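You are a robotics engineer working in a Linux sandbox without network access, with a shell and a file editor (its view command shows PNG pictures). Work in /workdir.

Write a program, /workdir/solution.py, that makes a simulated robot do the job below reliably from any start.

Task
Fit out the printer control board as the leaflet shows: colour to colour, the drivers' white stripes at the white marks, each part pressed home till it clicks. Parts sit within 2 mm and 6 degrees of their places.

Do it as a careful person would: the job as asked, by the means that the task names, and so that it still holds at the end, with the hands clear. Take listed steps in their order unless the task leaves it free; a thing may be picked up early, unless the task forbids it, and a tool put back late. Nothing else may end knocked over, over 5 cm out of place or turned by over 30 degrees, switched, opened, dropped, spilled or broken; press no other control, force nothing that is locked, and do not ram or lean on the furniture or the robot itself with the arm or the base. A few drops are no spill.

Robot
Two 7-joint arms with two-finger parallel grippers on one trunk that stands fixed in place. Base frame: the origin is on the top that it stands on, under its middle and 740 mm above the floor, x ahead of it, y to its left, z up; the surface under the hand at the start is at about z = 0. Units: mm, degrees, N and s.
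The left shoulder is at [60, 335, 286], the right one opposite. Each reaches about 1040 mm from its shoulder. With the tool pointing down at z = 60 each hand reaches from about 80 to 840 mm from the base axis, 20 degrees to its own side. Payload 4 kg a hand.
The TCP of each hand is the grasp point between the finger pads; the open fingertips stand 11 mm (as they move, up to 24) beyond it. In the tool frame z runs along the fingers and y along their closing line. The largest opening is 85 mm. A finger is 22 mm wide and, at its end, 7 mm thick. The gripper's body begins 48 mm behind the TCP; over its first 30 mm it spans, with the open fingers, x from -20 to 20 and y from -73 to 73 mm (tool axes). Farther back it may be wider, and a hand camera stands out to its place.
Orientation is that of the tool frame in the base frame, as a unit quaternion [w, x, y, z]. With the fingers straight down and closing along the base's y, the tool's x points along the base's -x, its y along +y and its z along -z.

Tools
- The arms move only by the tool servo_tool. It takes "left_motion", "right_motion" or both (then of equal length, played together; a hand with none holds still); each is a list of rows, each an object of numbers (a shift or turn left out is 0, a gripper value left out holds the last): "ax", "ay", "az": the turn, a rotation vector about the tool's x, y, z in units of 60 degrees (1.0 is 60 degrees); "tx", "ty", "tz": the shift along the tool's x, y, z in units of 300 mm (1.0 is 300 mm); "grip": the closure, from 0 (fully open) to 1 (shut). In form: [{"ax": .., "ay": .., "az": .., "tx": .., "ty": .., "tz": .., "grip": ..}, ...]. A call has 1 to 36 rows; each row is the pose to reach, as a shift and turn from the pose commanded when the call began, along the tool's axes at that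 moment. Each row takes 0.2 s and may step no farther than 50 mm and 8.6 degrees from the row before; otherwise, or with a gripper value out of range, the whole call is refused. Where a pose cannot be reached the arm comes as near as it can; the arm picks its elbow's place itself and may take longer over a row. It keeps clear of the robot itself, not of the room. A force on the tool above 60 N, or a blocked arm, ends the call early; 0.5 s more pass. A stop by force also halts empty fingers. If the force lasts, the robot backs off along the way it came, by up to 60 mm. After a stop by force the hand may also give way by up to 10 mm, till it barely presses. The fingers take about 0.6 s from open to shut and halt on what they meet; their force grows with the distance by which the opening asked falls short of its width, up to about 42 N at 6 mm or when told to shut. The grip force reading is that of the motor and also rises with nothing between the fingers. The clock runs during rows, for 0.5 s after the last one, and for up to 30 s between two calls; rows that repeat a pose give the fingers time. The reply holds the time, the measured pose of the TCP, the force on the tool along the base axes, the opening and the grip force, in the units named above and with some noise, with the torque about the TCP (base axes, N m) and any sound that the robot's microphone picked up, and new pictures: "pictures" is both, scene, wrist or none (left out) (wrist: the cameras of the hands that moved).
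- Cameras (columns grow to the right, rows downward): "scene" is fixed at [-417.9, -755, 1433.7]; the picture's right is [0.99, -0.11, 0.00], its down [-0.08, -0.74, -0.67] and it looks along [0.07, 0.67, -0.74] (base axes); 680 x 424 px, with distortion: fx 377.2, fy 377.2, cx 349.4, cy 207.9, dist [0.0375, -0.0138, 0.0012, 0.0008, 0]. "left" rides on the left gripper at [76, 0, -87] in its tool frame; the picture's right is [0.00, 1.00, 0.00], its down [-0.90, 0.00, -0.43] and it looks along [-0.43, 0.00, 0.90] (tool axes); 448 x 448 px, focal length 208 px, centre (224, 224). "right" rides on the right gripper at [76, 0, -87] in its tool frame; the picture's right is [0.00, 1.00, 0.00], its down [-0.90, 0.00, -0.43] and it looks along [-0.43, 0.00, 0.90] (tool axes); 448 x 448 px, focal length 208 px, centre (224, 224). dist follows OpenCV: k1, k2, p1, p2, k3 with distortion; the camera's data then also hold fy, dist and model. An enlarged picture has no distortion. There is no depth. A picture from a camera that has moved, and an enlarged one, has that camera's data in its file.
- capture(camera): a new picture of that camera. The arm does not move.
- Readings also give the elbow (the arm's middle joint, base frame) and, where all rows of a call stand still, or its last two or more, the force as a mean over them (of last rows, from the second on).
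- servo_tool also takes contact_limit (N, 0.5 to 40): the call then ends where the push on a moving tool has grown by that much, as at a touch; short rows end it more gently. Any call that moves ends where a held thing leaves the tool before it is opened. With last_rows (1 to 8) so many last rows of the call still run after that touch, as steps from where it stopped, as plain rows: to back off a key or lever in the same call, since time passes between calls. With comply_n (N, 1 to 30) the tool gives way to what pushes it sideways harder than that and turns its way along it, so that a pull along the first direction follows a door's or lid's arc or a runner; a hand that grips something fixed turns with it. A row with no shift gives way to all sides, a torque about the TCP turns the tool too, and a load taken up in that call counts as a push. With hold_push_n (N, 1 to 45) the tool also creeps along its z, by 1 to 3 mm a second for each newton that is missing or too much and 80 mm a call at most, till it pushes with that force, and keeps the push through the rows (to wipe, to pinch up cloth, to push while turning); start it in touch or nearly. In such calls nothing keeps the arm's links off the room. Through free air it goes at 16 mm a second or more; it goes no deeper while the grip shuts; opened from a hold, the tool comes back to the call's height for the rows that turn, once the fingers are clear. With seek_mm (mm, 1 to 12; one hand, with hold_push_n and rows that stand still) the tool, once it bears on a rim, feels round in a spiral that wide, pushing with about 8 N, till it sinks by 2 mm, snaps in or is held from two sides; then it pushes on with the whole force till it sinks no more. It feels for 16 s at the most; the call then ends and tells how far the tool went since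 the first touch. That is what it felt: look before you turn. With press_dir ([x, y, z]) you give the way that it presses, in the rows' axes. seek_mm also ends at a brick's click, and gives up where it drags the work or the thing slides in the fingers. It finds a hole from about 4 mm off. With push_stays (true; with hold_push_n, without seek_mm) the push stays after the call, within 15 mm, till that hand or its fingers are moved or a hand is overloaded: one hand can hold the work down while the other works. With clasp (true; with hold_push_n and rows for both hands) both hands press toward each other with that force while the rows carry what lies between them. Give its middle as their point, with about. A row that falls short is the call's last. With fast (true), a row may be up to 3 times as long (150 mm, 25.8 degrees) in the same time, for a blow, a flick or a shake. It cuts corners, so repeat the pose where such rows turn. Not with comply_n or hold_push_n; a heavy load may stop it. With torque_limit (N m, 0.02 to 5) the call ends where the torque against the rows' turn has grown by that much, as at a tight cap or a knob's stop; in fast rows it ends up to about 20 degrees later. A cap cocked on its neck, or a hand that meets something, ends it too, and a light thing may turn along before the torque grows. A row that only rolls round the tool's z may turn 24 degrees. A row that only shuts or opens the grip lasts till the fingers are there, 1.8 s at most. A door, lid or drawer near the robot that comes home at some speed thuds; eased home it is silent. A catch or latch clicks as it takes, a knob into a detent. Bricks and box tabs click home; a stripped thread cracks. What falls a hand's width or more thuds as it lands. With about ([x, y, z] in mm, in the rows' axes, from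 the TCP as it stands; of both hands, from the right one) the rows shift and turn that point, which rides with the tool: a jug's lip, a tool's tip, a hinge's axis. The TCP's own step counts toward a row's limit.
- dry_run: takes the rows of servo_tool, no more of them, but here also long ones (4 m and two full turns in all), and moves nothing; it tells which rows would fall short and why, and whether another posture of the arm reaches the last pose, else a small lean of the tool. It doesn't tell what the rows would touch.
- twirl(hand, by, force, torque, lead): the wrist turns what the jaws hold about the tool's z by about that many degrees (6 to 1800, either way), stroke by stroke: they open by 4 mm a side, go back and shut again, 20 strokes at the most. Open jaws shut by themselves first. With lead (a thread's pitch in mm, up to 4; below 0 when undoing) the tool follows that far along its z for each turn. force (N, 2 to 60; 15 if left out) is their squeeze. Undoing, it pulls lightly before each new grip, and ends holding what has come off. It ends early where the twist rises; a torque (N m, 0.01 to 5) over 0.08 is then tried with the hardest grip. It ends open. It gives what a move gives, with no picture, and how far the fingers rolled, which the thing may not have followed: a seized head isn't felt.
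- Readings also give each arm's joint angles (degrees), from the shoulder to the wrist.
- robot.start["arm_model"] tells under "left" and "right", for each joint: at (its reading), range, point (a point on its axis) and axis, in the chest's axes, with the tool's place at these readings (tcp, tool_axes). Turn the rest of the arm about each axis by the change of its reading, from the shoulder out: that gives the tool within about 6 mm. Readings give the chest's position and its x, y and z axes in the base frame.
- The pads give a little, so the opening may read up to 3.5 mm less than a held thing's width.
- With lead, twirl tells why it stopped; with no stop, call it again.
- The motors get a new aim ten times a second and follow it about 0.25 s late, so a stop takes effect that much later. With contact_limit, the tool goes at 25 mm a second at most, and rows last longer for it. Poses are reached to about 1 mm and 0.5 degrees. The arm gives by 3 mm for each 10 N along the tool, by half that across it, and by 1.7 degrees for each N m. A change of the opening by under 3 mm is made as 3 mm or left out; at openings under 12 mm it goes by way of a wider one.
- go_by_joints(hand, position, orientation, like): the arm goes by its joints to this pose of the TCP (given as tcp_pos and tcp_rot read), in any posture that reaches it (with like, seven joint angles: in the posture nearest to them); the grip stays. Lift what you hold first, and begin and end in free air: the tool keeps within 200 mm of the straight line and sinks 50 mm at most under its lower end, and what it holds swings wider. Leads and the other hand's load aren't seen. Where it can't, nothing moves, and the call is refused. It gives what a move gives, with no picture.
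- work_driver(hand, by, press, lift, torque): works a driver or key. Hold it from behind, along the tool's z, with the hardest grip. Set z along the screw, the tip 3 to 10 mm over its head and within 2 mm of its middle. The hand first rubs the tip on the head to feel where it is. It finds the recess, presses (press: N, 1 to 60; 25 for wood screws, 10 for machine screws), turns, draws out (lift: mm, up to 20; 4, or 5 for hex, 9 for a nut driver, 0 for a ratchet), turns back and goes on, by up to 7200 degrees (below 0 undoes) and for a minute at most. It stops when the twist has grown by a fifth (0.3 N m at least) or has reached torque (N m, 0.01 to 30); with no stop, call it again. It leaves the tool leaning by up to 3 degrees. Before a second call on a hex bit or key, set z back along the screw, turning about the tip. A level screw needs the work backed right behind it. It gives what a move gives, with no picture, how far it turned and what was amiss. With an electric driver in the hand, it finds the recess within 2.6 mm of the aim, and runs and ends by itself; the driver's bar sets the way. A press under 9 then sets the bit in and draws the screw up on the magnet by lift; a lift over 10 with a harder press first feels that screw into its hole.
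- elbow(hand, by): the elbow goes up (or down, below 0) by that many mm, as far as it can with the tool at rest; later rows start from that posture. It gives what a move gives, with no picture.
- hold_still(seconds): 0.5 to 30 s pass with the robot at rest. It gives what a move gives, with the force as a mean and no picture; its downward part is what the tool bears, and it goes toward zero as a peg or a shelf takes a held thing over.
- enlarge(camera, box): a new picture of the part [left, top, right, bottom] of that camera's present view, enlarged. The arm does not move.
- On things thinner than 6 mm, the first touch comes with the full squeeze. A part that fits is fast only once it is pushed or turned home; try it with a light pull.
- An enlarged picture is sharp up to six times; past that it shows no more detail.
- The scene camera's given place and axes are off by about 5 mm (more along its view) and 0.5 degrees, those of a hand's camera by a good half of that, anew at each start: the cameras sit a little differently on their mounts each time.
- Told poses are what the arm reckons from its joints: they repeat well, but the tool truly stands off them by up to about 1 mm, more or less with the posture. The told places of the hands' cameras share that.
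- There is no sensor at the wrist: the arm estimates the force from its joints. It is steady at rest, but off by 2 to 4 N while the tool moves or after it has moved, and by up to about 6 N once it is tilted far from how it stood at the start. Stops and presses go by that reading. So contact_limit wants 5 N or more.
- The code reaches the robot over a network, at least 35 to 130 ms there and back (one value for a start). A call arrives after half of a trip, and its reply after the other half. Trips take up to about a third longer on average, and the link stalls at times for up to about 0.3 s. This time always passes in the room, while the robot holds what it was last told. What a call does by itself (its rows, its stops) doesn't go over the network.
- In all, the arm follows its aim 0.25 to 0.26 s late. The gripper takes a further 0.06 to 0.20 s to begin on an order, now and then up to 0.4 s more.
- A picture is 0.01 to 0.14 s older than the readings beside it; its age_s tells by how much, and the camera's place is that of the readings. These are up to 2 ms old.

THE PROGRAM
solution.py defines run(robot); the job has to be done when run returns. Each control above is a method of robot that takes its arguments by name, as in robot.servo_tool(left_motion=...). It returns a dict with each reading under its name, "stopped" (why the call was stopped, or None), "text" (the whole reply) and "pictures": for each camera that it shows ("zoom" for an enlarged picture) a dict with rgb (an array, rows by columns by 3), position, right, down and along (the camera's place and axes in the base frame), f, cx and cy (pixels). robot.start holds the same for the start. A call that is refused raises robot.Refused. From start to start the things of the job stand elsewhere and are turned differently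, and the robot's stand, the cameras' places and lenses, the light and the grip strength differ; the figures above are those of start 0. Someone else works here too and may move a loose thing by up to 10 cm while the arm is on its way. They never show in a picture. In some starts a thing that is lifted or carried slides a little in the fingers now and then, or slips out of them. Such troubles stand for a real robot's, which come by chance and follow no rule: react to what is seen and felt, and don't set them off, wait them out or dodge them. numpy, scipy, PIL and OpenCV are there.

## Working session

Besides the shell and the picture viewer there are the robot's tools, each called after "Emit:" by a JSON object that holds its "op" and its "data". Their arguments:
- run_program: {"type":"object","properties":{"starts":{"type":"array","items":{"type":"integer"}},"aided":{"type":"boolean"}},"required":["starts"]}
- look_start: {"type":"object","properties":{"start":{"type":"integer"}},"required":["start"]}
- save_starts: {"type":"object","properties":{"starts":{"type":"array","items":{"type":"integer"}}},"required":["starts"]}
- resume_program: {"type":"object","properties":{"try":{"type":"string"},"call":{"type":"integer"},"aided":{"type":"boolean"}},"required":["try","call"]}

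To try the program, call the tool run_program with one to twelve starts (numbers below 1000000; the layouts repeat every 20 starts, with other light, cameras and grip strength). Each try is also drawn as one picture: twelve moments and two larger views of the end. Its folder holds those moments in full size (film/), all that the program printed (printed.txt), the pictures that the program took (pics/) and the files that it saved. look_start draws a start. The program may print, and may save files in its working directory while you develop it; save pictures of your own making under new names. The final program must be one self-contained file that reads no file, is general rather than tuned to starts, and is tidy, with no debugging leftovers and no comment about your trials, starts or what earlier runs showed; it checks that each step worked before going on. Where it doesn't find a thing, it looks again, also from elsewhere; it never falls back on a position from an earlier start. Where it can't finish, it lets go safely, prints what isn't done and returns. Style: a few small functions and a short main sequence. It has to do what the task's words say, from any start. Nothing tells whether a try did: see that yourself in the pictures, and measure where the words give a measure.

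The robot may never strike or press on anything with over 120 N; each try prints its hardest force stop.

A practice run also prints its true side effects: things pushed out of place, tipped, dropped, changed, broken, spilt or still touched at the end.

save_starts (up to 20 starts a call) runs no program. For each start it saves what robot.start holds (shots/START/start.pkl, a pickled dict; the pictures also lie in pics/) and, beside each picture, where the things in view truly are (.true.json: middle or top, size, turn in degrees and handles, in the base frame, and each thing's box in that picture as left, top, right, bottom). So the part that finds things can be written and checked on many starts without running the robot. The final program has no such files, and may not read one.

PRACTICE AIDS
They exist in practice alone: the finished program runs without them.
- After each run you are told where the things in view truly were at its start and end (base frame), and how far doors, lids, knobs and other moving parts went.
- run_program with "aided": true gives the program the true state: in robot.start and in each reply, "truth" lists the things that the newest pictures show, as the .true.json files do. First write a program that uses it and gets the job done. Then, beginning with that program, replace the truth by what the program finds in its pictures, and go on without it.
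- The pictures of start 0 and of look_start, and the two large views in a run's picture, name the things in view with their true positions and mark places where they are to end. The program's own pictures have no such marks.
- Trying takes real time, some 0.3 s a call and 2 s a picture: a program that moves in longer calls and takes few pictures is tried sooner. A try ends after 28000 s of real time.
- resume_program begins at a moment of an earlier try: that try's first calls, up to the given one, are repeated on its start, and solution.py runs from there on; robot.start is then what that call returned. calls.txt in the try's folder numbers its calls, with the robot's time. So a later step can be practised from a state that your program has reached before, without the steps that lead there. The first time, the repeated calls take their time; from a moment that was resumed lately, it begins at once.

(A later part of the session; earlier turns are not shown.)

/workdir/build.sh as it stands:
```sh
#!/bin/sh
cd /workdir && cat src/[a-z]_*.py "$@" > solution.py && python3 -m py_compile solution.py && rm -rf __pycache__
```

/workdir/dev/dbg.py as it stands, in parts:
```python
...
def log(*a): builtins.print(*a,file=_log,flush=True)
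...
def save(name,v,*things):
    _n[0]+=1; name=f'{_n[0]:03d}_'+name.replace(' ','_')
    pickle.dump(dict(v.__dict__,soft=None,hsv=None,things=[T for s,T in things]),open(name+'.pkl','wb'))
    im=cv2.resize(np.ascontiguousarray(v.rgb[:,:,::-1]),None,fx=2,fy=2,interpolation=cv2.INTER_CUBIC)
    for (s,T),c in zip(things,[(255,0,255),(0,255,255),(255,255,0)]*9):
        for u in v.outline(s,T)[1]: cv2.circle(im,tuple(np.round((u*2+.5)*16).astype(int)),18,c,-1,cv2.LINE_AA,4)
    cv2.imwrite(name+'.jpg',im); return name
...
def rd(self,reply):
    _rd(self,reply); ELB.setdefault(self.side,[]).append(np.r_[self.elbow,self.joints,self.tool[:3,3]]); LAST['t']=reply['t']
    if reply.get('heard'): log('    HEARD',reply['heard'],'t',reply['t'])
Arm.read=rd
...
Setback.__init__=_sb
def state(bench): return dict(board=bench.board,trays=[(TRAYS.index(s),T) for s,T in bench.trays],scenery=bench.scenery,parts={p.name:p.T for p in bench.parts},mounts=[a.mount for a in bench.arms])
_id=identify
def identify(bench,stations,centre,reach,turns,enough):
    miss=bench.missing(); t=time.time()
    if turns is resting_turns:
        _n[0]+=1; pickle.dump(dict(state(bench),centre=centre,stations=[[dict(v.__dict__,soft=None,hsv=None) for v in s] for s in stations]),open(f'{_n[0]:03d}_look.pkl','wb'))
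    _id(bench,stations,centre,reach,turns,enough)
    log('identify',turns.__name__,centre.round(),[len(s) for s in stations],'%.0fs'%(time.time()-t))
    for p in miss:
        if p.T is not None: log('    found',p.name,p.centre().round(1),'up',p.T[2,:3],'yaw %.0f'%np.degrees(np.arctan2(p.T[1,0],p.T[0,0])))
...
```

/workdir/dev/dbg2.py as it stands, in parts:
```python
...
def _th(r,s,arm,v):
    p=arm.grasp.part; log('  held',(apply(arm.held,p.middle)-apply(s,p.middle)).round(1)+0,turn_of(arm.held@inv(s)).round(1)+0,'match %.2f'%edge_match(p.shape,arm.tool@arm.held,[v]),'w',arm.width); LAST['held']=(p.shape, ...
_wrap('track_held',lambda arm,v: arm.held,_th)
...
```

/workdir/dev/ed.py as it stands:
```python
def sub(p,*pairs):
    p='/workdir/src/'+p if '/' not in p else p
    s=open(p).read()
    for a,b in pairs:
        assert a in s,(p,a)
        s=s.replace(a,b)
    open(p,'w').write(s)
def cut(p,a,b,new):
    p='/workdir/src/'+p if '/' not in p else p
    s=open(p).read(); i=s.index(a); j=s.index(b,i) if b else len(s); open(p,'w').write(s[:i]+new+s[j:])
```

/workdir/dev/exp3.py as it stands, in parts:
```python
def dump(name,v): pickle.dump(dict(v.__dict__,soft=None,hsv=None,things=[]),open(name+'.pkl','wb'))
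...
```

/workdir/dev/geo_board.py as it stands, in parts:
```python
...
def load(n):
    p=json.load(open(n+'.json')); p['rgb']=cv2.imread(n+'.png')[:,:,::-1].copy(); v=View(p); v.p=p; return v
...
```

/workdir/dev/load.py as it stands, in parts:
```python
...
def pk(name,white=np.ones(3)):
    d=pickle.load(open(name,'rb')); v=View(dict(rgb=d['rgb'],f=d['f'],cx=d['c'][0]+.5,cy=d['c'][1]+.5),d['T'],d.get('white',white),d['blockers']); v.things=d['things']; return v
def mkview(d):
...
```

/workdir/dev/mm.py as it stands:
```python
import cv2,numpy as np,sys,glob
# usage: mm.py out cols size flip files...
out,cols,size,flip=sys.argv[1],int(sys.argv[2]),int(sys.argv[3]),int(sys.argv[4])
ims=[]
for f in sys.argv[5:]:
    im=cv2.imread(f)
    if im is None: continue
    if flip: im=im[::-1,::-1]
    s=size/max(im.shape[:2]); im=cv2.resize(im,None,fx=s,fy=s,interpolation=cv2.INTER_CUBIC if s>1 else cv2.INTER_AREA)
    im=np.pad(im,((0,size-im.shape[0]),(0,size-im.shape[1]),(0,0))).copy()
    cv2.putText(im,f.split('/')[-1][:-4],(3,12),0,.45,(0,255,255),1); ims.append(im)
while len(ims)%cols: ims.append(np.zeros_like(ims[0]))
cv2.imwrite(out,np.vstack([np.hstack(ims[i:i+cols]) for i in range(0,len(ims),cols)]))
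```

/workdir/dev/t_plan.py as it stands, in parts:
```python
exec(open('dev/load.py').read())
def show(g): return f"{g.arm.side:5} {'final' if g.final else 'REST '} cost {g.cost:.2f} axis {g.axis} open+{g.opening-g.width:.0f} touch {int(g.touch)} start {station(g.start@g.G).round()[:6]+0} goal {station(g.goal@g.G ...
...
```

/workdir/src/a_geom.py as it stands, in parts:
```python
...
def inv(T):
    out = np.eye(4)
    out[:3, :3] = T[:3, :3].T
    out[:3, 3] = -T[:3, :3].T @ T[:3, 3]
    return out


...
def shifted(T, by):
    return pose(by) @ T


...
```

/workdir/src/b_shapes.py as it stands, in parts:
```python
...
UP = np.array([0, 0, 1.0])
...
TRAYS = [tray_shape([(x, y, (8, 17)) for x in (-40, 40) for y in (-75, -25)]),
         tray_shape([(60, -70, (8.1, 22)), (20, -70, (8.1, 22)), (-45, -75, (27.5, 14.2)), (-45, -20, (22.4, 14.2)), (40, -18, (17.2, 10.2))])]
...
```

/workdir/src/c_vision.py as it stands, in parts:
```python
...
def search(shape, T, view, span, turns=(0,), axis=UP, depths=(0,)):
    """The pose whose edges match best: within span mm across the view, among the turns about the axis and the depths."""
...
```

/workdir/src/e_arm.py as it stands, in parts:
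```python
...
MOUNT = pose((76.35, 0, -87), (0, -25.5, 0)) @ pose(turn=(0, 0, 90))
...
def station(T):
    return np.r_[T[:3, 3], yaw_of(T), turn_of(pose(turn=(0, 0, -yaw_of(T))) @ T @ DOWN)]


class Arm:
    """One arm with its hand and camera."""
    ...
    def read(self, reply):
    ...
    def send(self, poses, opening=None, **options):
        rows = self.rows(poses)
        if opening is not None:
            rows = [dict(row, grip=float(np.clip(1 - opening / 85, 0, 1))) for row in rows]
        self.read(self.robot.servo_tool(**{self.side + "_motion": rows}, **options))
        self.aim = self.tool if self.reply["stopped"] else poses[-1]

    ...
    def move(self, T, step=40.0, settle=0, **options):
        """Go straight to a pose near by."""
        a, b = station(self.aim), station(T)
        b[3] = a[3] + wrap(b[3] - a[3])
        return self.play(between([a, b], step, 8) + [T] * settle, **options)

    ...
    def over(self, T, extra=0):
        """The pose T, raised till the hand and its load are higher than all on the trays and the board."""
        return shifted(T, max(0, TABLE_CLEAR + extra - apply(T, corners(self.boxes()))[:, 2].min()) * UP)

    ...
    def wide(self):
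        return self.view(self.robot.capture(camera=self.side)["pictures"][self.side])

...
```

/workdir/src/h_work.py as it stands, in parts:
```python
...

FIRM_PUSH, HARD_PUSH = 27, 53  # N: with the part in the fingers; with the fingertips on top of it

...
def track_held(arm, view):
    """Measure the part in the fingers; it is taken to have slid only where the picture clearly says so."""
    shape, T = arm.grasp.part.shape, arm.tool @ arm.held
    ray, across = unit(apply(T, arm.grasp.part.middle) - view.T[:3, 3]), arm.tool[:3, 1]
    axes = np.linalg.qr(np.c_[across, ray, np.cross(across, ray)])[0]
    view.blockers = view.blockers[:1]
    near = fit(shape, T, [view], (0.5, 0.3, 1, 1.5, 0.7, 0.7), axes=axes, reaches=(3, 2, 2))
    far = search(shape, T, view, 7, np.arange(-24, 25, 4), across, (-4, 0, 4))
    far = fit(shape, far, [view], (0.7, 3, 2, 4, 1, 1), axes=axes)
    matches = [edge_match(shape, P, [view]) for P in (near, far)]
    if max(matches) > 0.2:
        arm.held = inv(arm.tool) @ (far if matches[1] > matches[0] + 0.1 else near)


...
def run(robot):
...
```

View /workdir/dev/m.png

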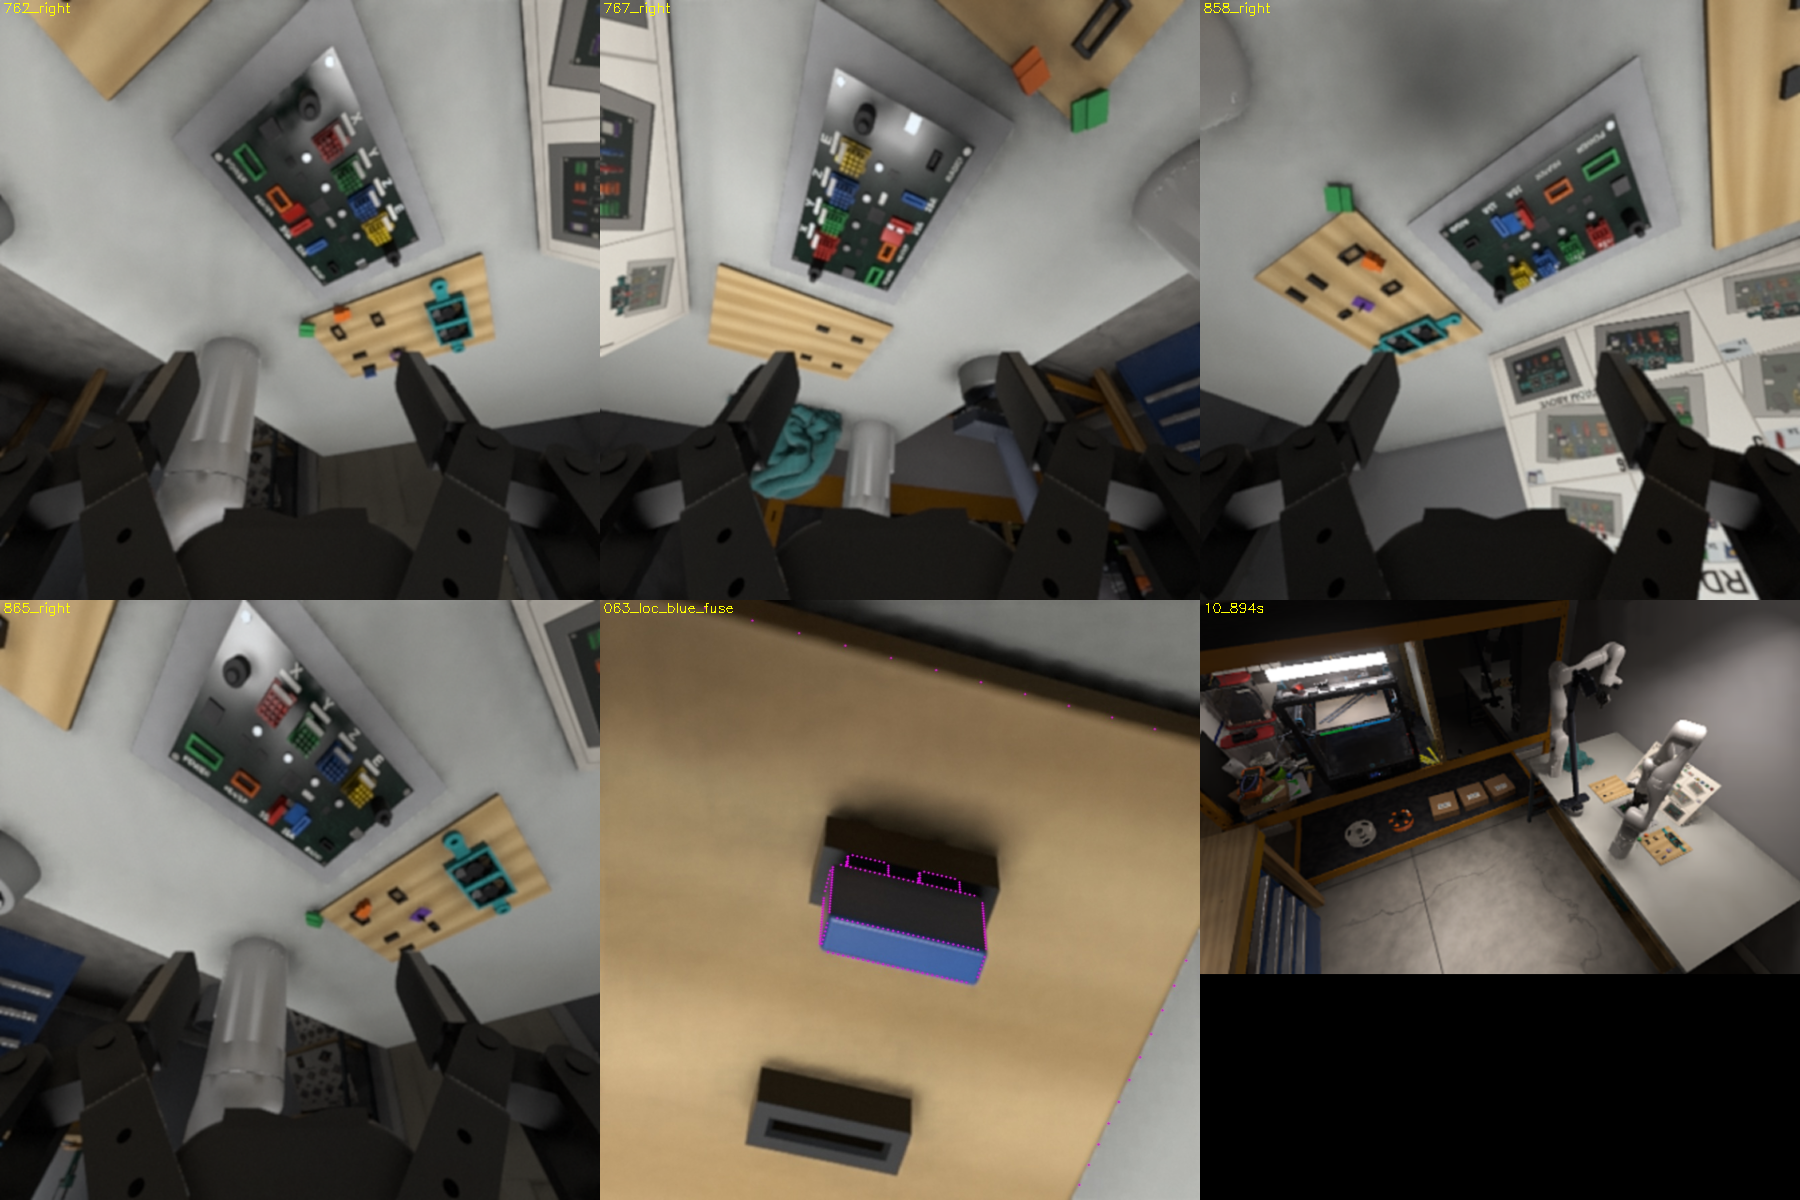

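```bash
cd /workdir && grep sag runs/016_start21/log.txt && python3 - <<'E'
exec(open('dev/ed.py').read())
sub('dev/dbg.py',("mounts=[a.mount for a in bench.arms])","mounts=[a.mount for a in bench.arms],sags=[a.sag for a in bench.arms])"),
("pickle.dump(dict(v.__dict__,soft=None,hsv=None,things=[T for s,T in things])","pickle.dump(dict(v.__dict__,soft=None,hsv=None,clear=None,ridges=None,extra=LAST.pop('extra',None),things=[T for s,T in things])"),
("dict(v.__dict__,soft=None,hsv=None) for","dict(v.__dict__,soft=None,hsv=None,clear=None,ridges=None) for"),
("    if reply.get('heard')","    if reply.get('stopped') and 'contact' not in str(reply['stopped']) and 'push' not in str(reply['stopped']): log('    STOPPED',reply['stopped'],'t',reply['t'])\n    if reply.get('heard')"))
sub('dev/dbg2.py',("LAST['held']=(p.shape,arm.tool@arm.held)","LAST['held']=(p.shape,arm.tool@arm.held); LAST['extra']=dict(name=p.name,tool=arm.tool,prior=s,width=arm.grasp.width,mount=arm.mount)"))
sub('h_work.py',("FIRM_PUSH, HARD_PUSH = 27, 53","FIRM_PUSH, HARD_PUSH = 38, 53"),
("    if max(matches) > 0.2:\n        arm.held = inv(arm.tool) @ (far if matches[1] > matches[0] + 0.1 else near)","    if matches[0] > 0.2:\n        arm.held = inv(arm.tool) @ near"))
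sub('dev/load.py',("v.things=d['things']; return v","v.things=d['things']; v.extra=d.get('extra'); return v"))
E
cat > dev/mkcase.py <<'E'
# usage: mkcase.py regex statefile... ; writes dev/case.py which skips the survey and fits only matching parts
import sys,pickle,base64,re
D={}
for f in sys.argv[2:]:
    d=pickle.load(open(f,'rb')); run=f.rsplit('/',1)[0]
    if 'sags' not in d:
        L=open(run+'/log.txt').read(); d['sags']=[float(re.search('sag %s (\S+)'%s,L).group(1)) for s in('left','right')]
    s=int(run.split('_start')[1]); st=pickle.load(open(f'shots/{s%20}/start.pkl','rb'))
    import json; d['key']=json.load(open(run+'/pics/000_left.json')); D[s]=d
open('dev/case.py','w').write(f'''

import base64
CASES=pickle.loads(base64.b64decode({base64.b64encode(pickle.dumps(D))!r}))
def survey(bench):
    lens=bench.arms[0].lens
    d=min(CASES.values(),key=lambda d: abs(d['key']['f']-lens['f'])+np.abs(np.array(d['key']['position'])-lens['position']).sum())
    bench.board=d['board']; bench.trays=[(TRAYS[i],T) for i,T in d['trays']]; bench.scenery=d['scenery']
    for a,m,s in zip(bench.arms,d['mounts'],d['sags']): a.mount,a.sag=m,s; a.aim=a.tool=shifted(a.tool,-s*UP)
    for p in bench.parts: p.T=d['parts'][p.name]
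_fit_part=fit_part
def fit_part(b,p):
    if re.search({sys.argv[1]!r},p.name): _fit_part(b,p)
''')
E
cat > dev/exp5.py <<'E'

def rise(arm):
    if arm.grasp:
        f0=arm.force; z0=arm.tool[2,3]; out=[]
        for k in range(7):
            arm.send([shifted(arm.aim,2.5*UP)]*2); out.append('%.1f:%.0f'%(arm.tool[2,3]-z0,(arm.force-f0)[2]))
        log('  LIFT',*out)
        save('lift',arm.wide())
    else: arm.move(shifted(arm.aim, 12 * UP), step=6)
    arm.move(arm.over(arm.aim), step=20)
E
ls runs/016_start21/state*; python3 dev/mkcase.py 'fuse|block|radio|fan' runs/016_start21/state_00.pkl && ./build.sh dev/dbg.py dev/dbg2.py dev/case.py dev/exp5.py; cat runs/016_start21/pics/000_left.json | head -c 600
```

```text
sag left -0.35 [ 1.37  1.82 -4.51]
sag right -0.55 [ 0.83 -1.85  2.06]
runs/016_start21/state_00.pkl
runs/016_start21/state_01.pkl
runs/016_start21/state_02.pkl
runs/016_start21/state_03.pkl
runs/016_start21/state_04.pkl
runs/016_start21/state_05.pkl
runs/016_start21/state_06.pkl
runs/016_start21/state_07.pkl
runs/016_start21/state_08.pkl
runs/016_start21/state_09.pkl
{"position": [462.0, -77.6, 384.4], "right": [0.0003, 1.0, 0.001], "down": [0.9023, -0.0006, 0.4313], "along": [0.4313, 0.0007, -0.9023], "f": 207.8, "cx": 224.0, "cy": 224.0, "age_s": 0.042}/workdir/dev/mkcase.py:7: SyntaxWarning: invalid escape sequence '\S'
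  L=open(run+'/log.txt').read(); d['sags']=[float(re.search('sag %s (\S+)'%s,L).group(1)) for s in('left','right')]
```

Emit:
{"op": "run_program", "data": {"starts": [21]}}

```text
start 21: the program ran to its end; ended at 495 s after 364 calls; force stops 0; side effects: none; picture: runs/017_start21/film.png
truly, at the start (base frame, mm): printer control board middle [302.0, -173.0, 25.0], turned -85.0 degrees; red heat sink middle [375.0, 126.0, 14.0], turned 162.0 degrees; green heat sink middle [320.0, 62.0, 14.0], turned -153.0 degrees; blue heat sink middle [395.0, 55.0, 14.0], turned -164.0 degrees; yellow heat sink middle [353.0, 76.0, 14.0], turned -82.0 degrees; red fuse middle [200.0, -393.0, 11.0], turned -179.0 degrees; blue fuse middle [238.0, -455.0, 19.0], turned -90.0 degrees; green terminal block middle [201.0, -319.0, 15.0], turned -35.0 degrees; orange terminal block middle [254.0, -314.0, 15.0], turned -107.0 degrees; radio module middle [290.0, -435.0, 17.0], turned -90.0 degrees; fan bridge middle [368.0, -395.0, 14.0], turned -90.0 degrees; control board leaflet middle [553.0, -125.0, 133.0], turned -86.0 degrees; fuse parts board middle [308.0, -395.0, 8.0], turned -90.0 degrees; driver parts board middle [308.0, 55.0, 8.0], turned -90.0 degrees
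truly, at the end (base frame, mm): printer control board middle [302.0, -173.0, 25.0], turned -85.0 degrees; red stepper driver middle [230.0, 94.0, 13.0], turned -90.0 degrees; blue stepper driver middle [280.0, 95.0, 13.0], turned -90.0 degrees; yellow stepper driver middle [280.0, 15.0, 13.0], turned -90.0 degrees; red heat sink middle [372.0, 126.0, 14.0], turned 163.0 degrees; green heat sink middle [317.0, 62.0, 14.0], turned -153.0 degrees; blue heat sink middle [392.0, 55.0, 14.0], turned -163.0 degrees; yellow heat sink middle [350.0, 76.0, 14.0], turned -82.0 degrees; red fuse middle [273.0, -179.0, 26.0], turned 95.0 degrees; blue fuse middle [275.0, -205.0, 26.0], turned 95.0 degrees; green terminal block middle [267.0, -112.0, 26.0], turned -86.0 degrees; orange terminal block middle [270.0, -147.0, 26.0], turned -85.0 degrees; radio module middle [278.0, -239.0, 24.0], turned 95.0 degrees; fan bridge middle [330.0, -171.0, 47.0], turned 95.0 degrees; teal t-shirt middle [225.0, 377.0, 44.0], its own corners (two of the hem, then the upper outer ends) [[234.0, 283.0, 4.0], [206.0, 387.0, 2.0], [354.0, 296.0, 12.0], [166.0, 308.0, 1.0]], the middle of its top edge [258.0, 487.0, 5.0], 12% lying open
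setbacks 0 refused 0 snaps 6 END t 495.2 real 739
```

```bash
cd /workdir; cut -c1-200 runs/017_start21/log.txt
```

```text
== red fuse t 0.0 real 0
 plan right final cost 5.13 axis 1 open+10 touch 1 start [ 214. -392.   34. -176.    0.  -40.] goal [ 271. -156.   40.   94.    0.   50.] 3s
  swing left [ -1. 250. 450. 180.] True [ 36.  50. -16.  33.  12.  98. 135.]
  locate 001_loc_red_fuse [ 0.  -0.2 -0.3  0.1  0.   0. ] match 0.67 like 0.69 
  tray [ 0.  -0.3  0.1]
  lower -0.4 [ 0.4 -0.6] 
  LIFT 0.8:-6 3.0:-7 5.3:-6 8.5:-6 10.6:-7 13.0:-6 15.5:-8
  picked w 18.8 of 19.0
  held [-0.1  0.   0. ] [ 0.  -0.1  0. ] match 0.33 w 18.8
  board 003_aim True [0.  0.3 0.3 0. ] match 0.67
  lower -0.1 [ 0.2 -0.2] 
  held [0. 0. 0.] [0. 0. 0.] match 0.29 w 18.8
  board 004_aim True [0.1 0.  0.  0. ] match 0.71
    STOPPED stopped in row 5 (right hand): the force on the tool changed by as much as was asked; the commanded pose now lies on the row's line, as far along as the tool got t 50.1
  push 11 from 6.7 [-2.  1.  2.] to 5.1 [ 1.  0. 12.]  w 18.8
    HEARD snap t 56.8
  push 38 from 5.1 [ 1.  0. 12.] to 1.3 [ 0. -1. 16.] clicked w 18.8
  board  True [ 0.  -0.2 -0.2 -0.1] match 0.71
  locate 005_loc_red_fuse [-0.4  0.5  0.   0.   0.   0.3] match 0.64 like 0.79 
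== blue fuse t 63.8 real 93
 plan right final cost 1.00 axis 1 open+10 touch 0 start [ 238. -462.   40.  -92.    0.   20.] goal [ 274. -199.   49.   94.    0.   20.] 0s
  locate 006_loc_blue_fuse [2.4 1.2 0.  0.  0.  1.6] match 0.54 like 0.57 
  tray [-1.   0.2  0. ]
  swing right [-35. 330. 260. 322.] True [-97.  53. -85. 133.  47.  60. -94.]
  lower 0.2 [-0.2 -0.3] 
  LIFT 1.7:-2 4.3:-2 7.3:-2 9.3:-3 12.3:-2 14.0:-3 16.7:-2
  picked w 18.8 of 19.0
  held [0. 0. 0.] [0. 0. 0.] match 0.01 w 18.8
  board 008_aim True [-0.1  0.3  0.   0. ] match 0.64
  lower 0.1 [ 0.1 -0.1] 
  held [0. 0. 0.] [0. 0. 0.] match 0.00 w 18.8
  board 009_aim True [-0.1 -0.1  0.   0. ] match 0.49
    STOPPED stopped in row 5 (right hand): the force on the tool changed by as much as was asked; the commanded pose now lies on the row's line, as far along as the tool got t 115.2
  push 11 from 5.5 [ 1. -2. -0.] to 4.0 [-1.  0. 12.]  w 18.8
    HEARD snap t 120.9
  push 38 from 4.0 [-1.  0. 12.] to -0.2 [ 0. -2. 15.] clicked w 18.8
  board  True [-0.2 -0.3 -0.1  0.1] match 0.79
  locate 010_loc_blue_fuse [-0.4  0.6  0.   0.   0.   0.2] match 0.64 like 0.73 
== green terminal block t 127.7 real 172
 plan left  REST  cost 1.73 axis 0 open+10 touch 0 start [ 199. -322.   35. -126.    0.    0.] goal [329. 116.  35. -90.   0.   0.] 12s
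  swing right [-75. 250. 450. 180.] True [-24.  50. -84. 138.  64.  58. 170.]
  swing left [-78. 480. 260. 313.] True [  0.  -8.   0.  87.   0. 100.   1.]
  locate 011_loc_green_terminal_block [-1.   0.  -0.6  0.   0.   0. ] match 0.61 like 0.76 twin 0.67
  lower -0.2 [0.1 0.4] 
  LIFT 3.1:-0 5.0:0 7.0:-0 10.8:1 13.0:-1 15.3:0 17.4:-1
  picked w 20.5 of 20.3
    STOPPED stopped in row 8 (left hand): the force on the tool changed by as much as was asked; the commanded pose now lies on the row's line, as far along as the tool got t 187.6
  lower -0.2 [0.5 0.4] stop
 plan left  final cost 3.10 axis 0 open+10 touch 1 start [329. 100.  33.  90.   0. -45.] goal [ 286. -110.   45.    5.    0.   45.] 1s
  locate 013_loc_green_terminal_block [ 0.8  0.   0.7  0.  -0.2  0. ] match 0.73 like 0.78 twin 0.69
  tray [0.8 0.  0. ]
  lower -0.8 [ 0.4 -0.4] 
  LIFT 0.9:-4 3.5:-8 5.8:-9 8.6:-10 10.6:-8 13.5:-9 15.8:-9
  picked w 20.5 of 20.3
  held [-0.3  0.2 -0.1] [ 0.  -0.1  0. ] match 0.55 w 20.5
  board 015_aim True [ 0.5 -0.2  0.  -0.1] match 0.76
  lower 0.1 [0.3 0.2] 
  held [-0.1  0.   0. ] [-0.1 -0.3  0.1] match 0.48 w 20.5
  board 016_aim True [-0.1  0.1  0.  -0.1] match 0.77
    STOPPED stopped in row 8 (left hand): the force on the tool changed by as much as was asked; the commanded pose now lies on the row's line, as far along as the tool got t 230.3
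  push 11 from 3.2 [1. 1. 5.] to 2.8 [-1.  0. 12.]  w 20.5
    HEARD snap t 235.1
  push 38 from 2.8 [-1.  0. 12.] to 1.9 [-3.  1. 14.] clicked w 20.5
  swing left [-65. 480. 260.  70.] True [ 19.  78. -67.  65.  23.  85. 105.]
  board  True [-0.4  0.  -0.1 -0.1] match 0.79
  locate 017_loc_green_terminal_block [0.  0.5 0.  0.  0.  0.3] match 0.53 like 0.42 twin 0.33
== orange terminal block t 247.5 real 352
 plan left  REST  cost 0.64 axis 0 open+10 touch 0 start [ 250. -313.   35.  162.    0.    0.] goal [ 327.  116.   35. -120.    0.    0.] 14s
  locate 018_loc_orange_terminal_block [-0.3  0.   0.3  0.  -0.5  0. ] match 0.65 like 0.71 twin 0.63
  lower 0.4 [-0.1 -0.2] 
  LIFT 2.0:1 5.0:-1 7.2:-0 9.8:-2 12.6:-1 14.8:-1 17.3:0
  picked w 15.2 of 15.2
    STOPPED stopped in row 7 (left hand): the force on the tool changed by as much as was asked; the commanded pose now lies on the row's line, as far along as the tool got t 294.3
  lower 0.4 [-0.4 -0.8] stop
 plan left  final cost 3.18 axis 0 open+10 touch 1 start [321. 105.  34.  60.   0. -45.] goal [ 289. -146.   41.    4.    0.   45.] 1s
  locate 020_loc_orange_terminal_block [ 0.5  0.   1.4  0.  -0.5  0. ] match 0.73 like 0.80 twin 0.71
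  tray [0.1 0.  0.1]
    STOPPED stopped in row 8 (left hand): the force on the tool changed by as much as was asked; the commanded pose now lies on the row's line, as far along as the tool got t 314.8
  lower -0.7 [0.2 0.2] stop
  LIFT 2.6:-3 4.8:-3 7.5:-3 9.9:-2 12.8:-2 14.9:-4 17.9:-3
  picked w 15.2 of 15.2
  held [-0.3  0.  -0.2] [ 0.  -0.9  0. ] match 0.40 w 15.2
  board 022_aim True [0.5 0.2 0.2 0.1] match 0.70
  lower 0.2 [ 0.2 -0.3] 
  held [0. 0. 0.] [ 0.  -0.1  0. ] match 0.32 w 15.2
  board 023_aim True [ 0.  -0.1  0.   0. ] match 0.82
    STOPPED stopped in row 5 (left hand): the force on the tool changed by as much as was asked; the commanded pose now lies on the row's line, as far along as the tool got t 336.3
  push 11 from 10.1 [-0. -0. -2.] to 5.4 [-1.  1. 12.]  w 15.2
    HEARD snap t 348.8
  push 38 from 5.5 [-1.  1. 12.] to 3.9 [ 0.  3. 29.] clicked w 15.2
  board  True [-0.4  0.   0.  -0.1] match 0.77
  locate 024_loc_orange_terminal_block [0.  0.5 0.  0.  0.  0. ] match 0.55 like 0.41 twin 0.35
== purple radio module t 355.4 real 520
 plan right final cost 0.76 axis 1 open+10 touch 0 start [ 290. -441.   38.  -90.    0.   20.] goal [ 277. -234.   43.   94.    0.   20.] 0s
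  swing left [ -1. 250. 450. 180.] True [ 63.  42.  -6.  88.   5.  51. 105.]
  swing right [-23. 330. 260. 294.] True [-76.  -8.  -0.  87.   0. 100.   1.]
  locate 025_loc_purple_radio_module [ 2.1  2.1  0.   0.   0.  -2. ] match 0.65 like 0.75 
  lower 0.1 [-0.1 -0.4] 
  LIFT 1.9:-0 4.5:-0 7.6:0 9.5:1 11.8:1 14.5:0 16.9:1
  picked w 24.1 of 24.0
  held [0.1 0.  0.1] [0. 0. 0.] match 0.36 w 24.1
  board 027_aim True [0.  0.3 0.  0.2] match 0.59
  lower -0.1 [0.1 0.2] 
  held [0. 0. 0.] [-0.2  0.3  0.3] match 0.38 w 24.1
  board 028_aim True [ 0.   0.2 -0.1  0. ] match 0.53
    STOPPED stopped in row 5 (right hand): the force on the tool changed by as much as was asked; the commanded pose now lies on the row's line, as far along as the tool got t 405.2
  push 11 from 6.1 [-2.  0.  1.] to 6.1 [-0. -0. 13.]  w 24.1
  lower 0.5 [-0.3  0.7] 
  held [0.  0.1 0. ] [-0.1  0.8  0.1] match 0.44 w 24.1
  board 029_aim True [ 0.  -0.2  0.1  0. ] match 0.56
    STOPPED stopped in row 5 (right hand): the force on the tool changed by as much as was asked; the commanded pose now lies on the row's line, as far along as the tool got t 413.5
    HEARD snap t 418.3
  push 14 from 6.6 [-0.  1. -2.] to 2.3 [ 0. -3. 10.] clicked w 24.1
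  push 38 from 2.3 [ 0. -3. 10.] to 2.3 [ 0. -3. 10.] clicked w 24.1
  board  True [-0.1 -0.1 -0.1  0. ] match 0.66
  locate 030_loc_purple_radio_module [-0.3  0.3  0.   0.   0.   0.7] match 0.53 like 0.69 
== teal fan bridge t 436.4 real 640
 plan right final cost 0.04 axis 1 open+10 touch 0 start [ 368. -396.   32.   89.    0.    0.] goal [ 330. -170.   65.  -86.    0.    0.] 0s
  locate 031_loc_teal_fan_bridge [ 0.6  1.2  0.   0.   0.  -0.2] match 0.60 like 0.64 
  lower -0.3 [ 0.1 -0. ] 
  LIFT 2.5:-3 5.4:-1 8.1:-3 10.0:-3 12.8:-2 15.5:-3 17.2:-4
  picked w 43.9 of 44.0
  held [ 0.1 -0.1  0.1] [-0.1 -0.1 -0.1] match 0.48 w 43.9
  board 033_aim True [ 0.  -0.2 -0.1  0.1] match 0.70
  lower 0.4 [ 0.1 -0.2] 
  held [0.1 0.  0.1] [0.  0.1 0. ] match 0.49 w 43.9
  board 034_aim True [0.  0.1 0.  0. ] match 0.73
  push 11 from 1.0 [ 0. -1.  5.] to 0.9 [-1. -2. 13.]  w 43.9
    HEARD snap t 474.6
  push 38 from 0.9 [-1. -2. 13.] to 0.1 [-0. -2. 26.] clicked w 43.9
  swing right [ 31. 330. 260. 243.] True [-19.  60. -86. 127.  67.  70.  -8.]
  board  True [ 0.4 -0.1  0.   0. ] match 0.73
  locate 035_loc_teal_fan_bridge [ 0.  -0.3  0.   0.   0.  -0.2] match 0.60 like 0.68 
  swing right [-75. 250. 450. 180.] True [ 20.  24. -13. 128.  10.  29.  54.]
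elbow left [   3.  -59.  351.    0.   -8.  -72.   33.  -58.   22. -130.] [456. 338. 703.  91.  82.  62. 127.  35. 100. 135.]
elbow right [ -42. -657.  482. -108.   -8. -120.   87.  -16.   24. -164.] [411.   1. 704.  75.  63.  25. 142.  72. 100. 170.]
END t 495.2 real 739
```

```bash
cd /workdir/runs/017_start21 && python3 ../../dev/mm.py ../../dev/m.png 4 448 0 003*.jpg 004*.jpg 006*.jpg 007*.jpg 008*.jpg 009*.jpg 015*.jpg 016*.jpg 023*.jpg 025*.jpg 028*.jpg 034*.jpg
```

```text
(no output)
```

View /workdir/dev/m.png

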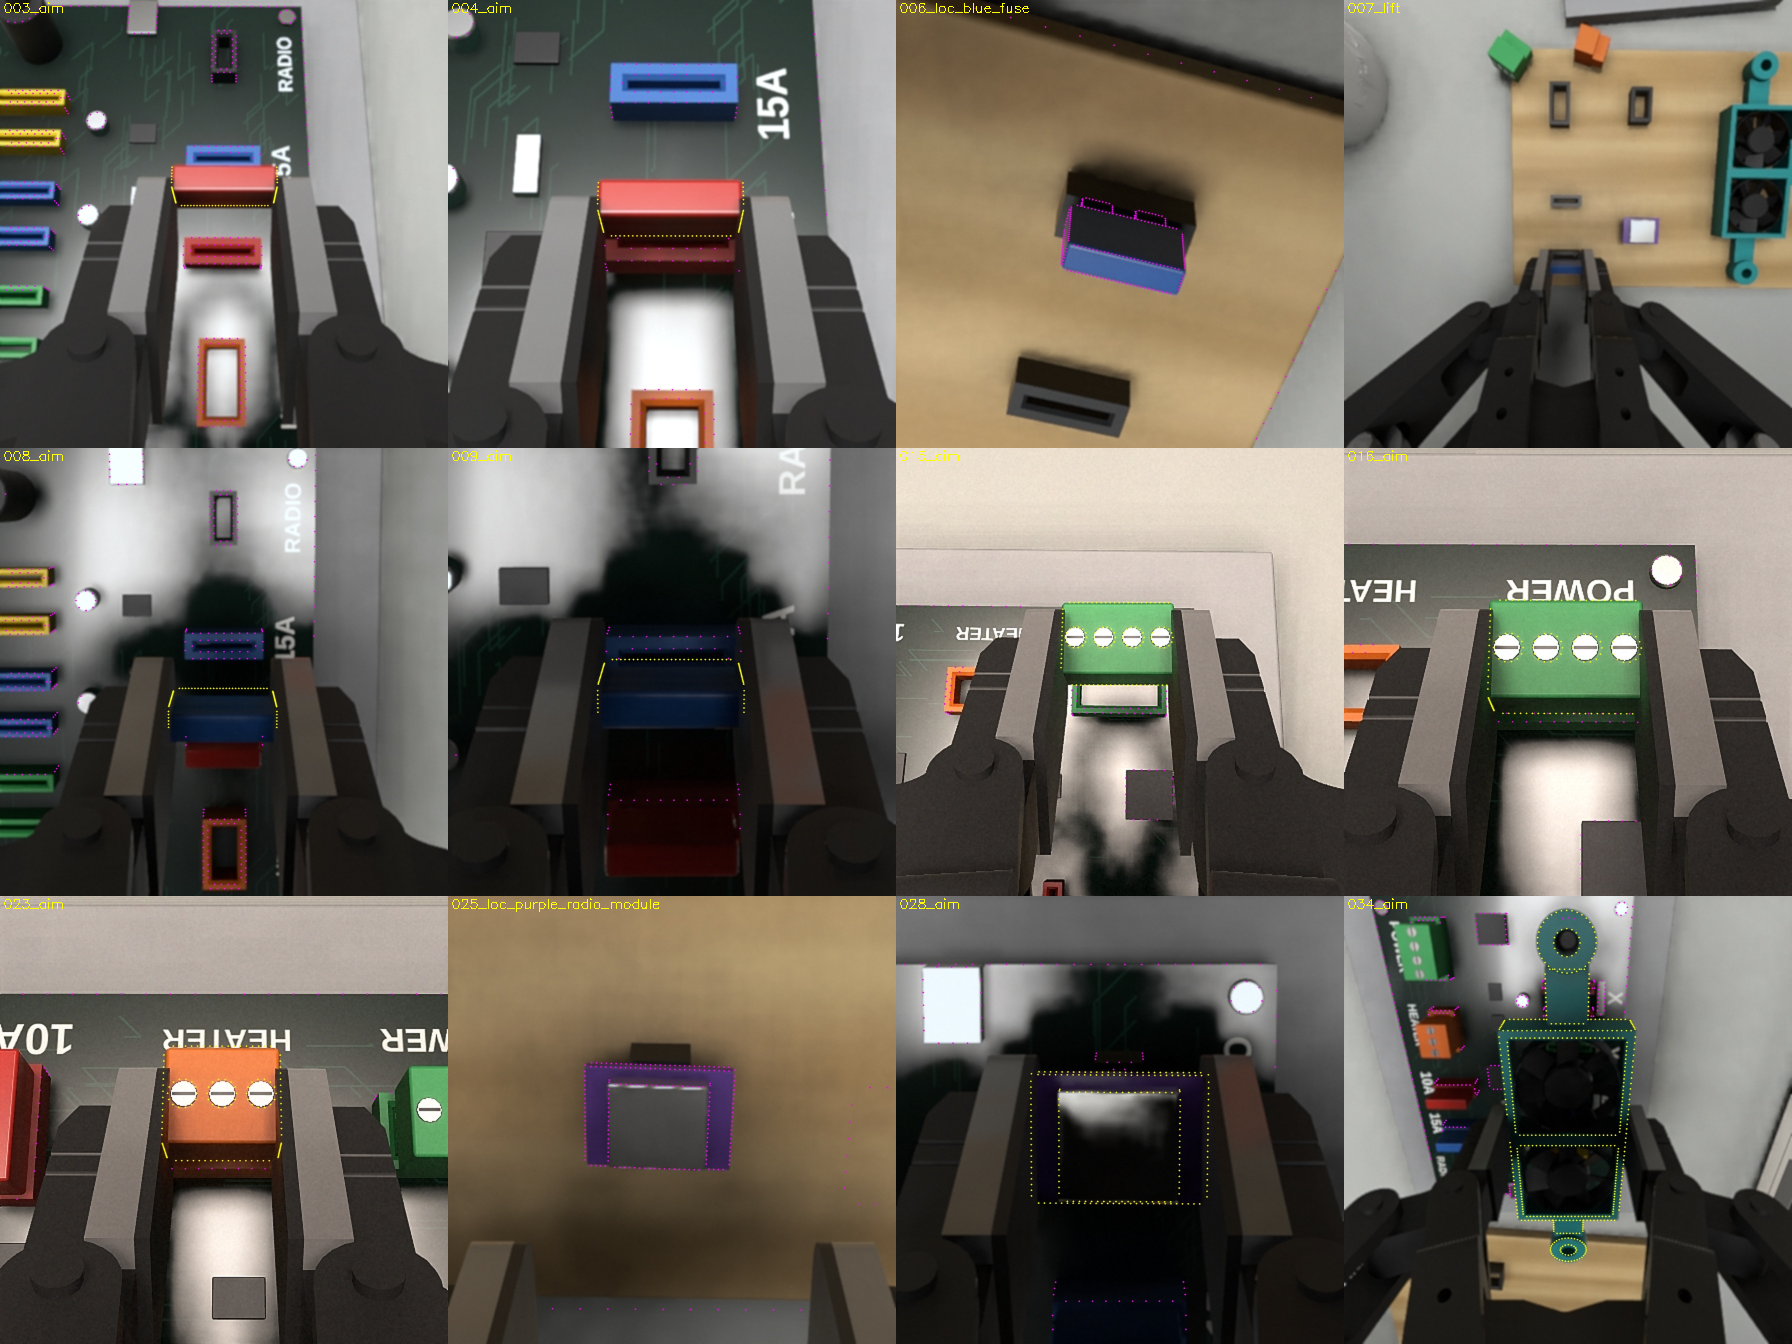

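```bash
cd /workdir && cat > dev/exp6.py <<'E'

def run(robot):
    arm=Arm.__new__(Arm); arm.robot,arm.side,arm.sag,arm.working_on,arm.grasp,arm.mount,arm.white=robot,'right',0,None,None,MOUNT,np.ones(3)
    arm.read(robot.start); arm.aim=arm.tool; print(arm.width,arm.force,station(arm.tool))
    save('a',arm.wide())
    for dz,step in ((12,6),(45,20),(60,40)):
        arm.move(shifted(arm.aim,dz*UP),step=step); print(arm.width,arm.force,station(arm.tool),arm.reply.get('heard')); save('b',arm.wide())
E
./build.sh dev/dbg.py dev/exp6.py
```

```text
(no output)
```

Emit:
{"op": "resume_program", "data": {"try": "016_start21", "call": 767}}

```text
start 21: the program ran to its end; ended at 958 s after 7 calls; force stops 2, the hardest at 60 N; side effects: ctl fuse fifteen is still touched; picture: runs/018_start21/film.png
truly, at the start (base frame, mm): printer control board middle [302.0, -173.0, 25.0], turned -85.0 degrees; red heat sink middle [375.0, 126.0, 14.0], turned 162.0 degrees; green heat sink middle [320.0, 62.0, 14.0], turned -153.0 degrees; blue heat sink middle [395.0, 55.0, 14.0], turned -164.0 degrees; yellow heat sink middle [353.0, 76.0, 14.0], turned -82.0 degrees; red fuse middle [200.0, -393.0, 11.0], turned -179.0 degrees; blue fuse middle [238.0, -455.0, 19.0], turned -90.0 degrees; green terminal block middle [201.0, -319.0, 15.0], turned -35.0 degrees; orange terminal block middle [254.0, -314.0, 15.0], turned -107.0 degrees; radio module middle [290.0, -435.0, 17.0], turned -90.0 degrees; fan bridge middle [368.0, -395.0, 14.0], turned -90.0 degrees; control board leaflet middle [553.0, -125.0, 133.0], turned -86.0 degrees; fuse parts board middle [308.0, -395.0, 8.0], turned -90.0 degrees; driver parts board middle [308.0, 55.0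, 8.0], turned -90.0 degrees
truly, at the end (base frame, mm): printer control board middle [302.0, -173.0, 25.0], turned -85.0 degrees; yellow stepper driver middle [333.0, -212.0, 22.0], turned -85.0 degrees; red heat sink middle [326.0, -129.0, 33.0], turned -175.0 degrees; green heat sink middle [328.0, -157.0, 33.0], turned 5.0 degrees; blue heat sink middle [330.0, -184.0, 33.0], turned 5.0 degrees; yellow heat sink middle [332.0, -212.0, 33.0], turned 94.0 degrees; blue fuse middle [237.0, -454.0, 136.0], turned -90.0 degrees; green terminal block middle [201.0, -319.0, 15.0], turned -35.0 degrees; orange terminal block middle [254.0, -314.0, 15.0], turned -107.0 degrees; radio module middle [290.0, -435.0, 17.0], turned -90.0 degrees; fan bridge middle [368.0, -395.0, 14.0], turned -90.0 degrees; fuse parts board middle [308.0, -395.0, 8.0], turned -90.0 degrees; teal t-shirt middle [225.0, 377.0, 44.0], its own corners (two of the hem, then the upper outer ends) [[234.0, 283.0, 4.0], [206.0, 387.0, 2.0], [354.0, 296.0, 12.0], [166.0, 308.0, 1.0]], the middle of its top edge [258.0, 487.0, 5.0], 12% lying open
18.8 [ 1.  -3.8  0.4] [ 237.3  -460.2    40.7   -89.51   -0.16   20.28    0.  ]
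18.8 [ 2.2 -2.7  1.1] [ 236.9  -460.5    52.9   -89.59   -0.09   20.19   -0.  ] None
18.8 [ 2.2 -1.2  0.6] [ 236.9  -460.     98.4   -89.59   -0.01   20.27    0.  ] None
18.8 [ 2.  -3.7  1. ] [ 237.7  -459.4   158.    -89.51    0.01   20.28   -0.  ] None
```

```bash
cd /workdir; ls; wc -l src/*.py dev/*.py; cat build.sh; ls runs
```

```text
build.sh
dev
pics
runs
shots
solution.py
src
start0
    53 src/a_geom.py
   209 src/b_shapes.py
   215 src/c_vision.py
   154 src/d_find.py
   282 src/e_arm.py
   140 src/f_grasp.py
   288 src/g_bench.py
   299 src/h_work.py
    13 dev/case.py
    53 dev/dbg.py
    42 dev/dbg2.py
    10 dev/ed.py
   112 dev/edge0.py
    69 dev/exp1.py
    20 dev/exp2.py
    34 dev/exp3.py
     4 dev/exp4.py
    10 dev/exp5.py
     7 dev/exp6.py
    70 dev/geo_board.py
    82 dev/geo_parts.py
    36 dev/lib0.py
    28 dev/load.py
    23 dev/mkcase.py
    13 dev/mm.py
    12 dev/mont.py
     7 dev/pm.py
    15 dev/rect.py
    13 dev/t1.py
    13 dev/t_blk.py
    14 dev/t_blk2.py
    21 dev/t_fan.py
    33 dev/t_find.py
    17 dev/t_grasp.py
    20 dev/t_hold.py
    12 dev/t_look.py
    16 dev/t_marg.py
     9 dev/t_mask.py
    17 dev/t_plan.py
     7 dev/t_room.py
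    45 dev/t_scene.py
    12 dev/t_spot.py
    11 dev/t_tray.py
    11 dev/tr.py
  2571 total
#!/bin/sh
cd /workdir && cat src/[a-z]_*.py "$@" > solution.py && python3 -m py_compile solution.py && rm -rf __pycache__
002_start1
003_start1
004_start1
005_start1
006_start1
007_start1
008_start1
009_start1
010_start1
011_start1
012_start1
013_start0
013_start13
013_start3
014_start12
014_start13
014_start3
014_start7
015_start20
015_start21
016_start21
017_start21
018_start21
```

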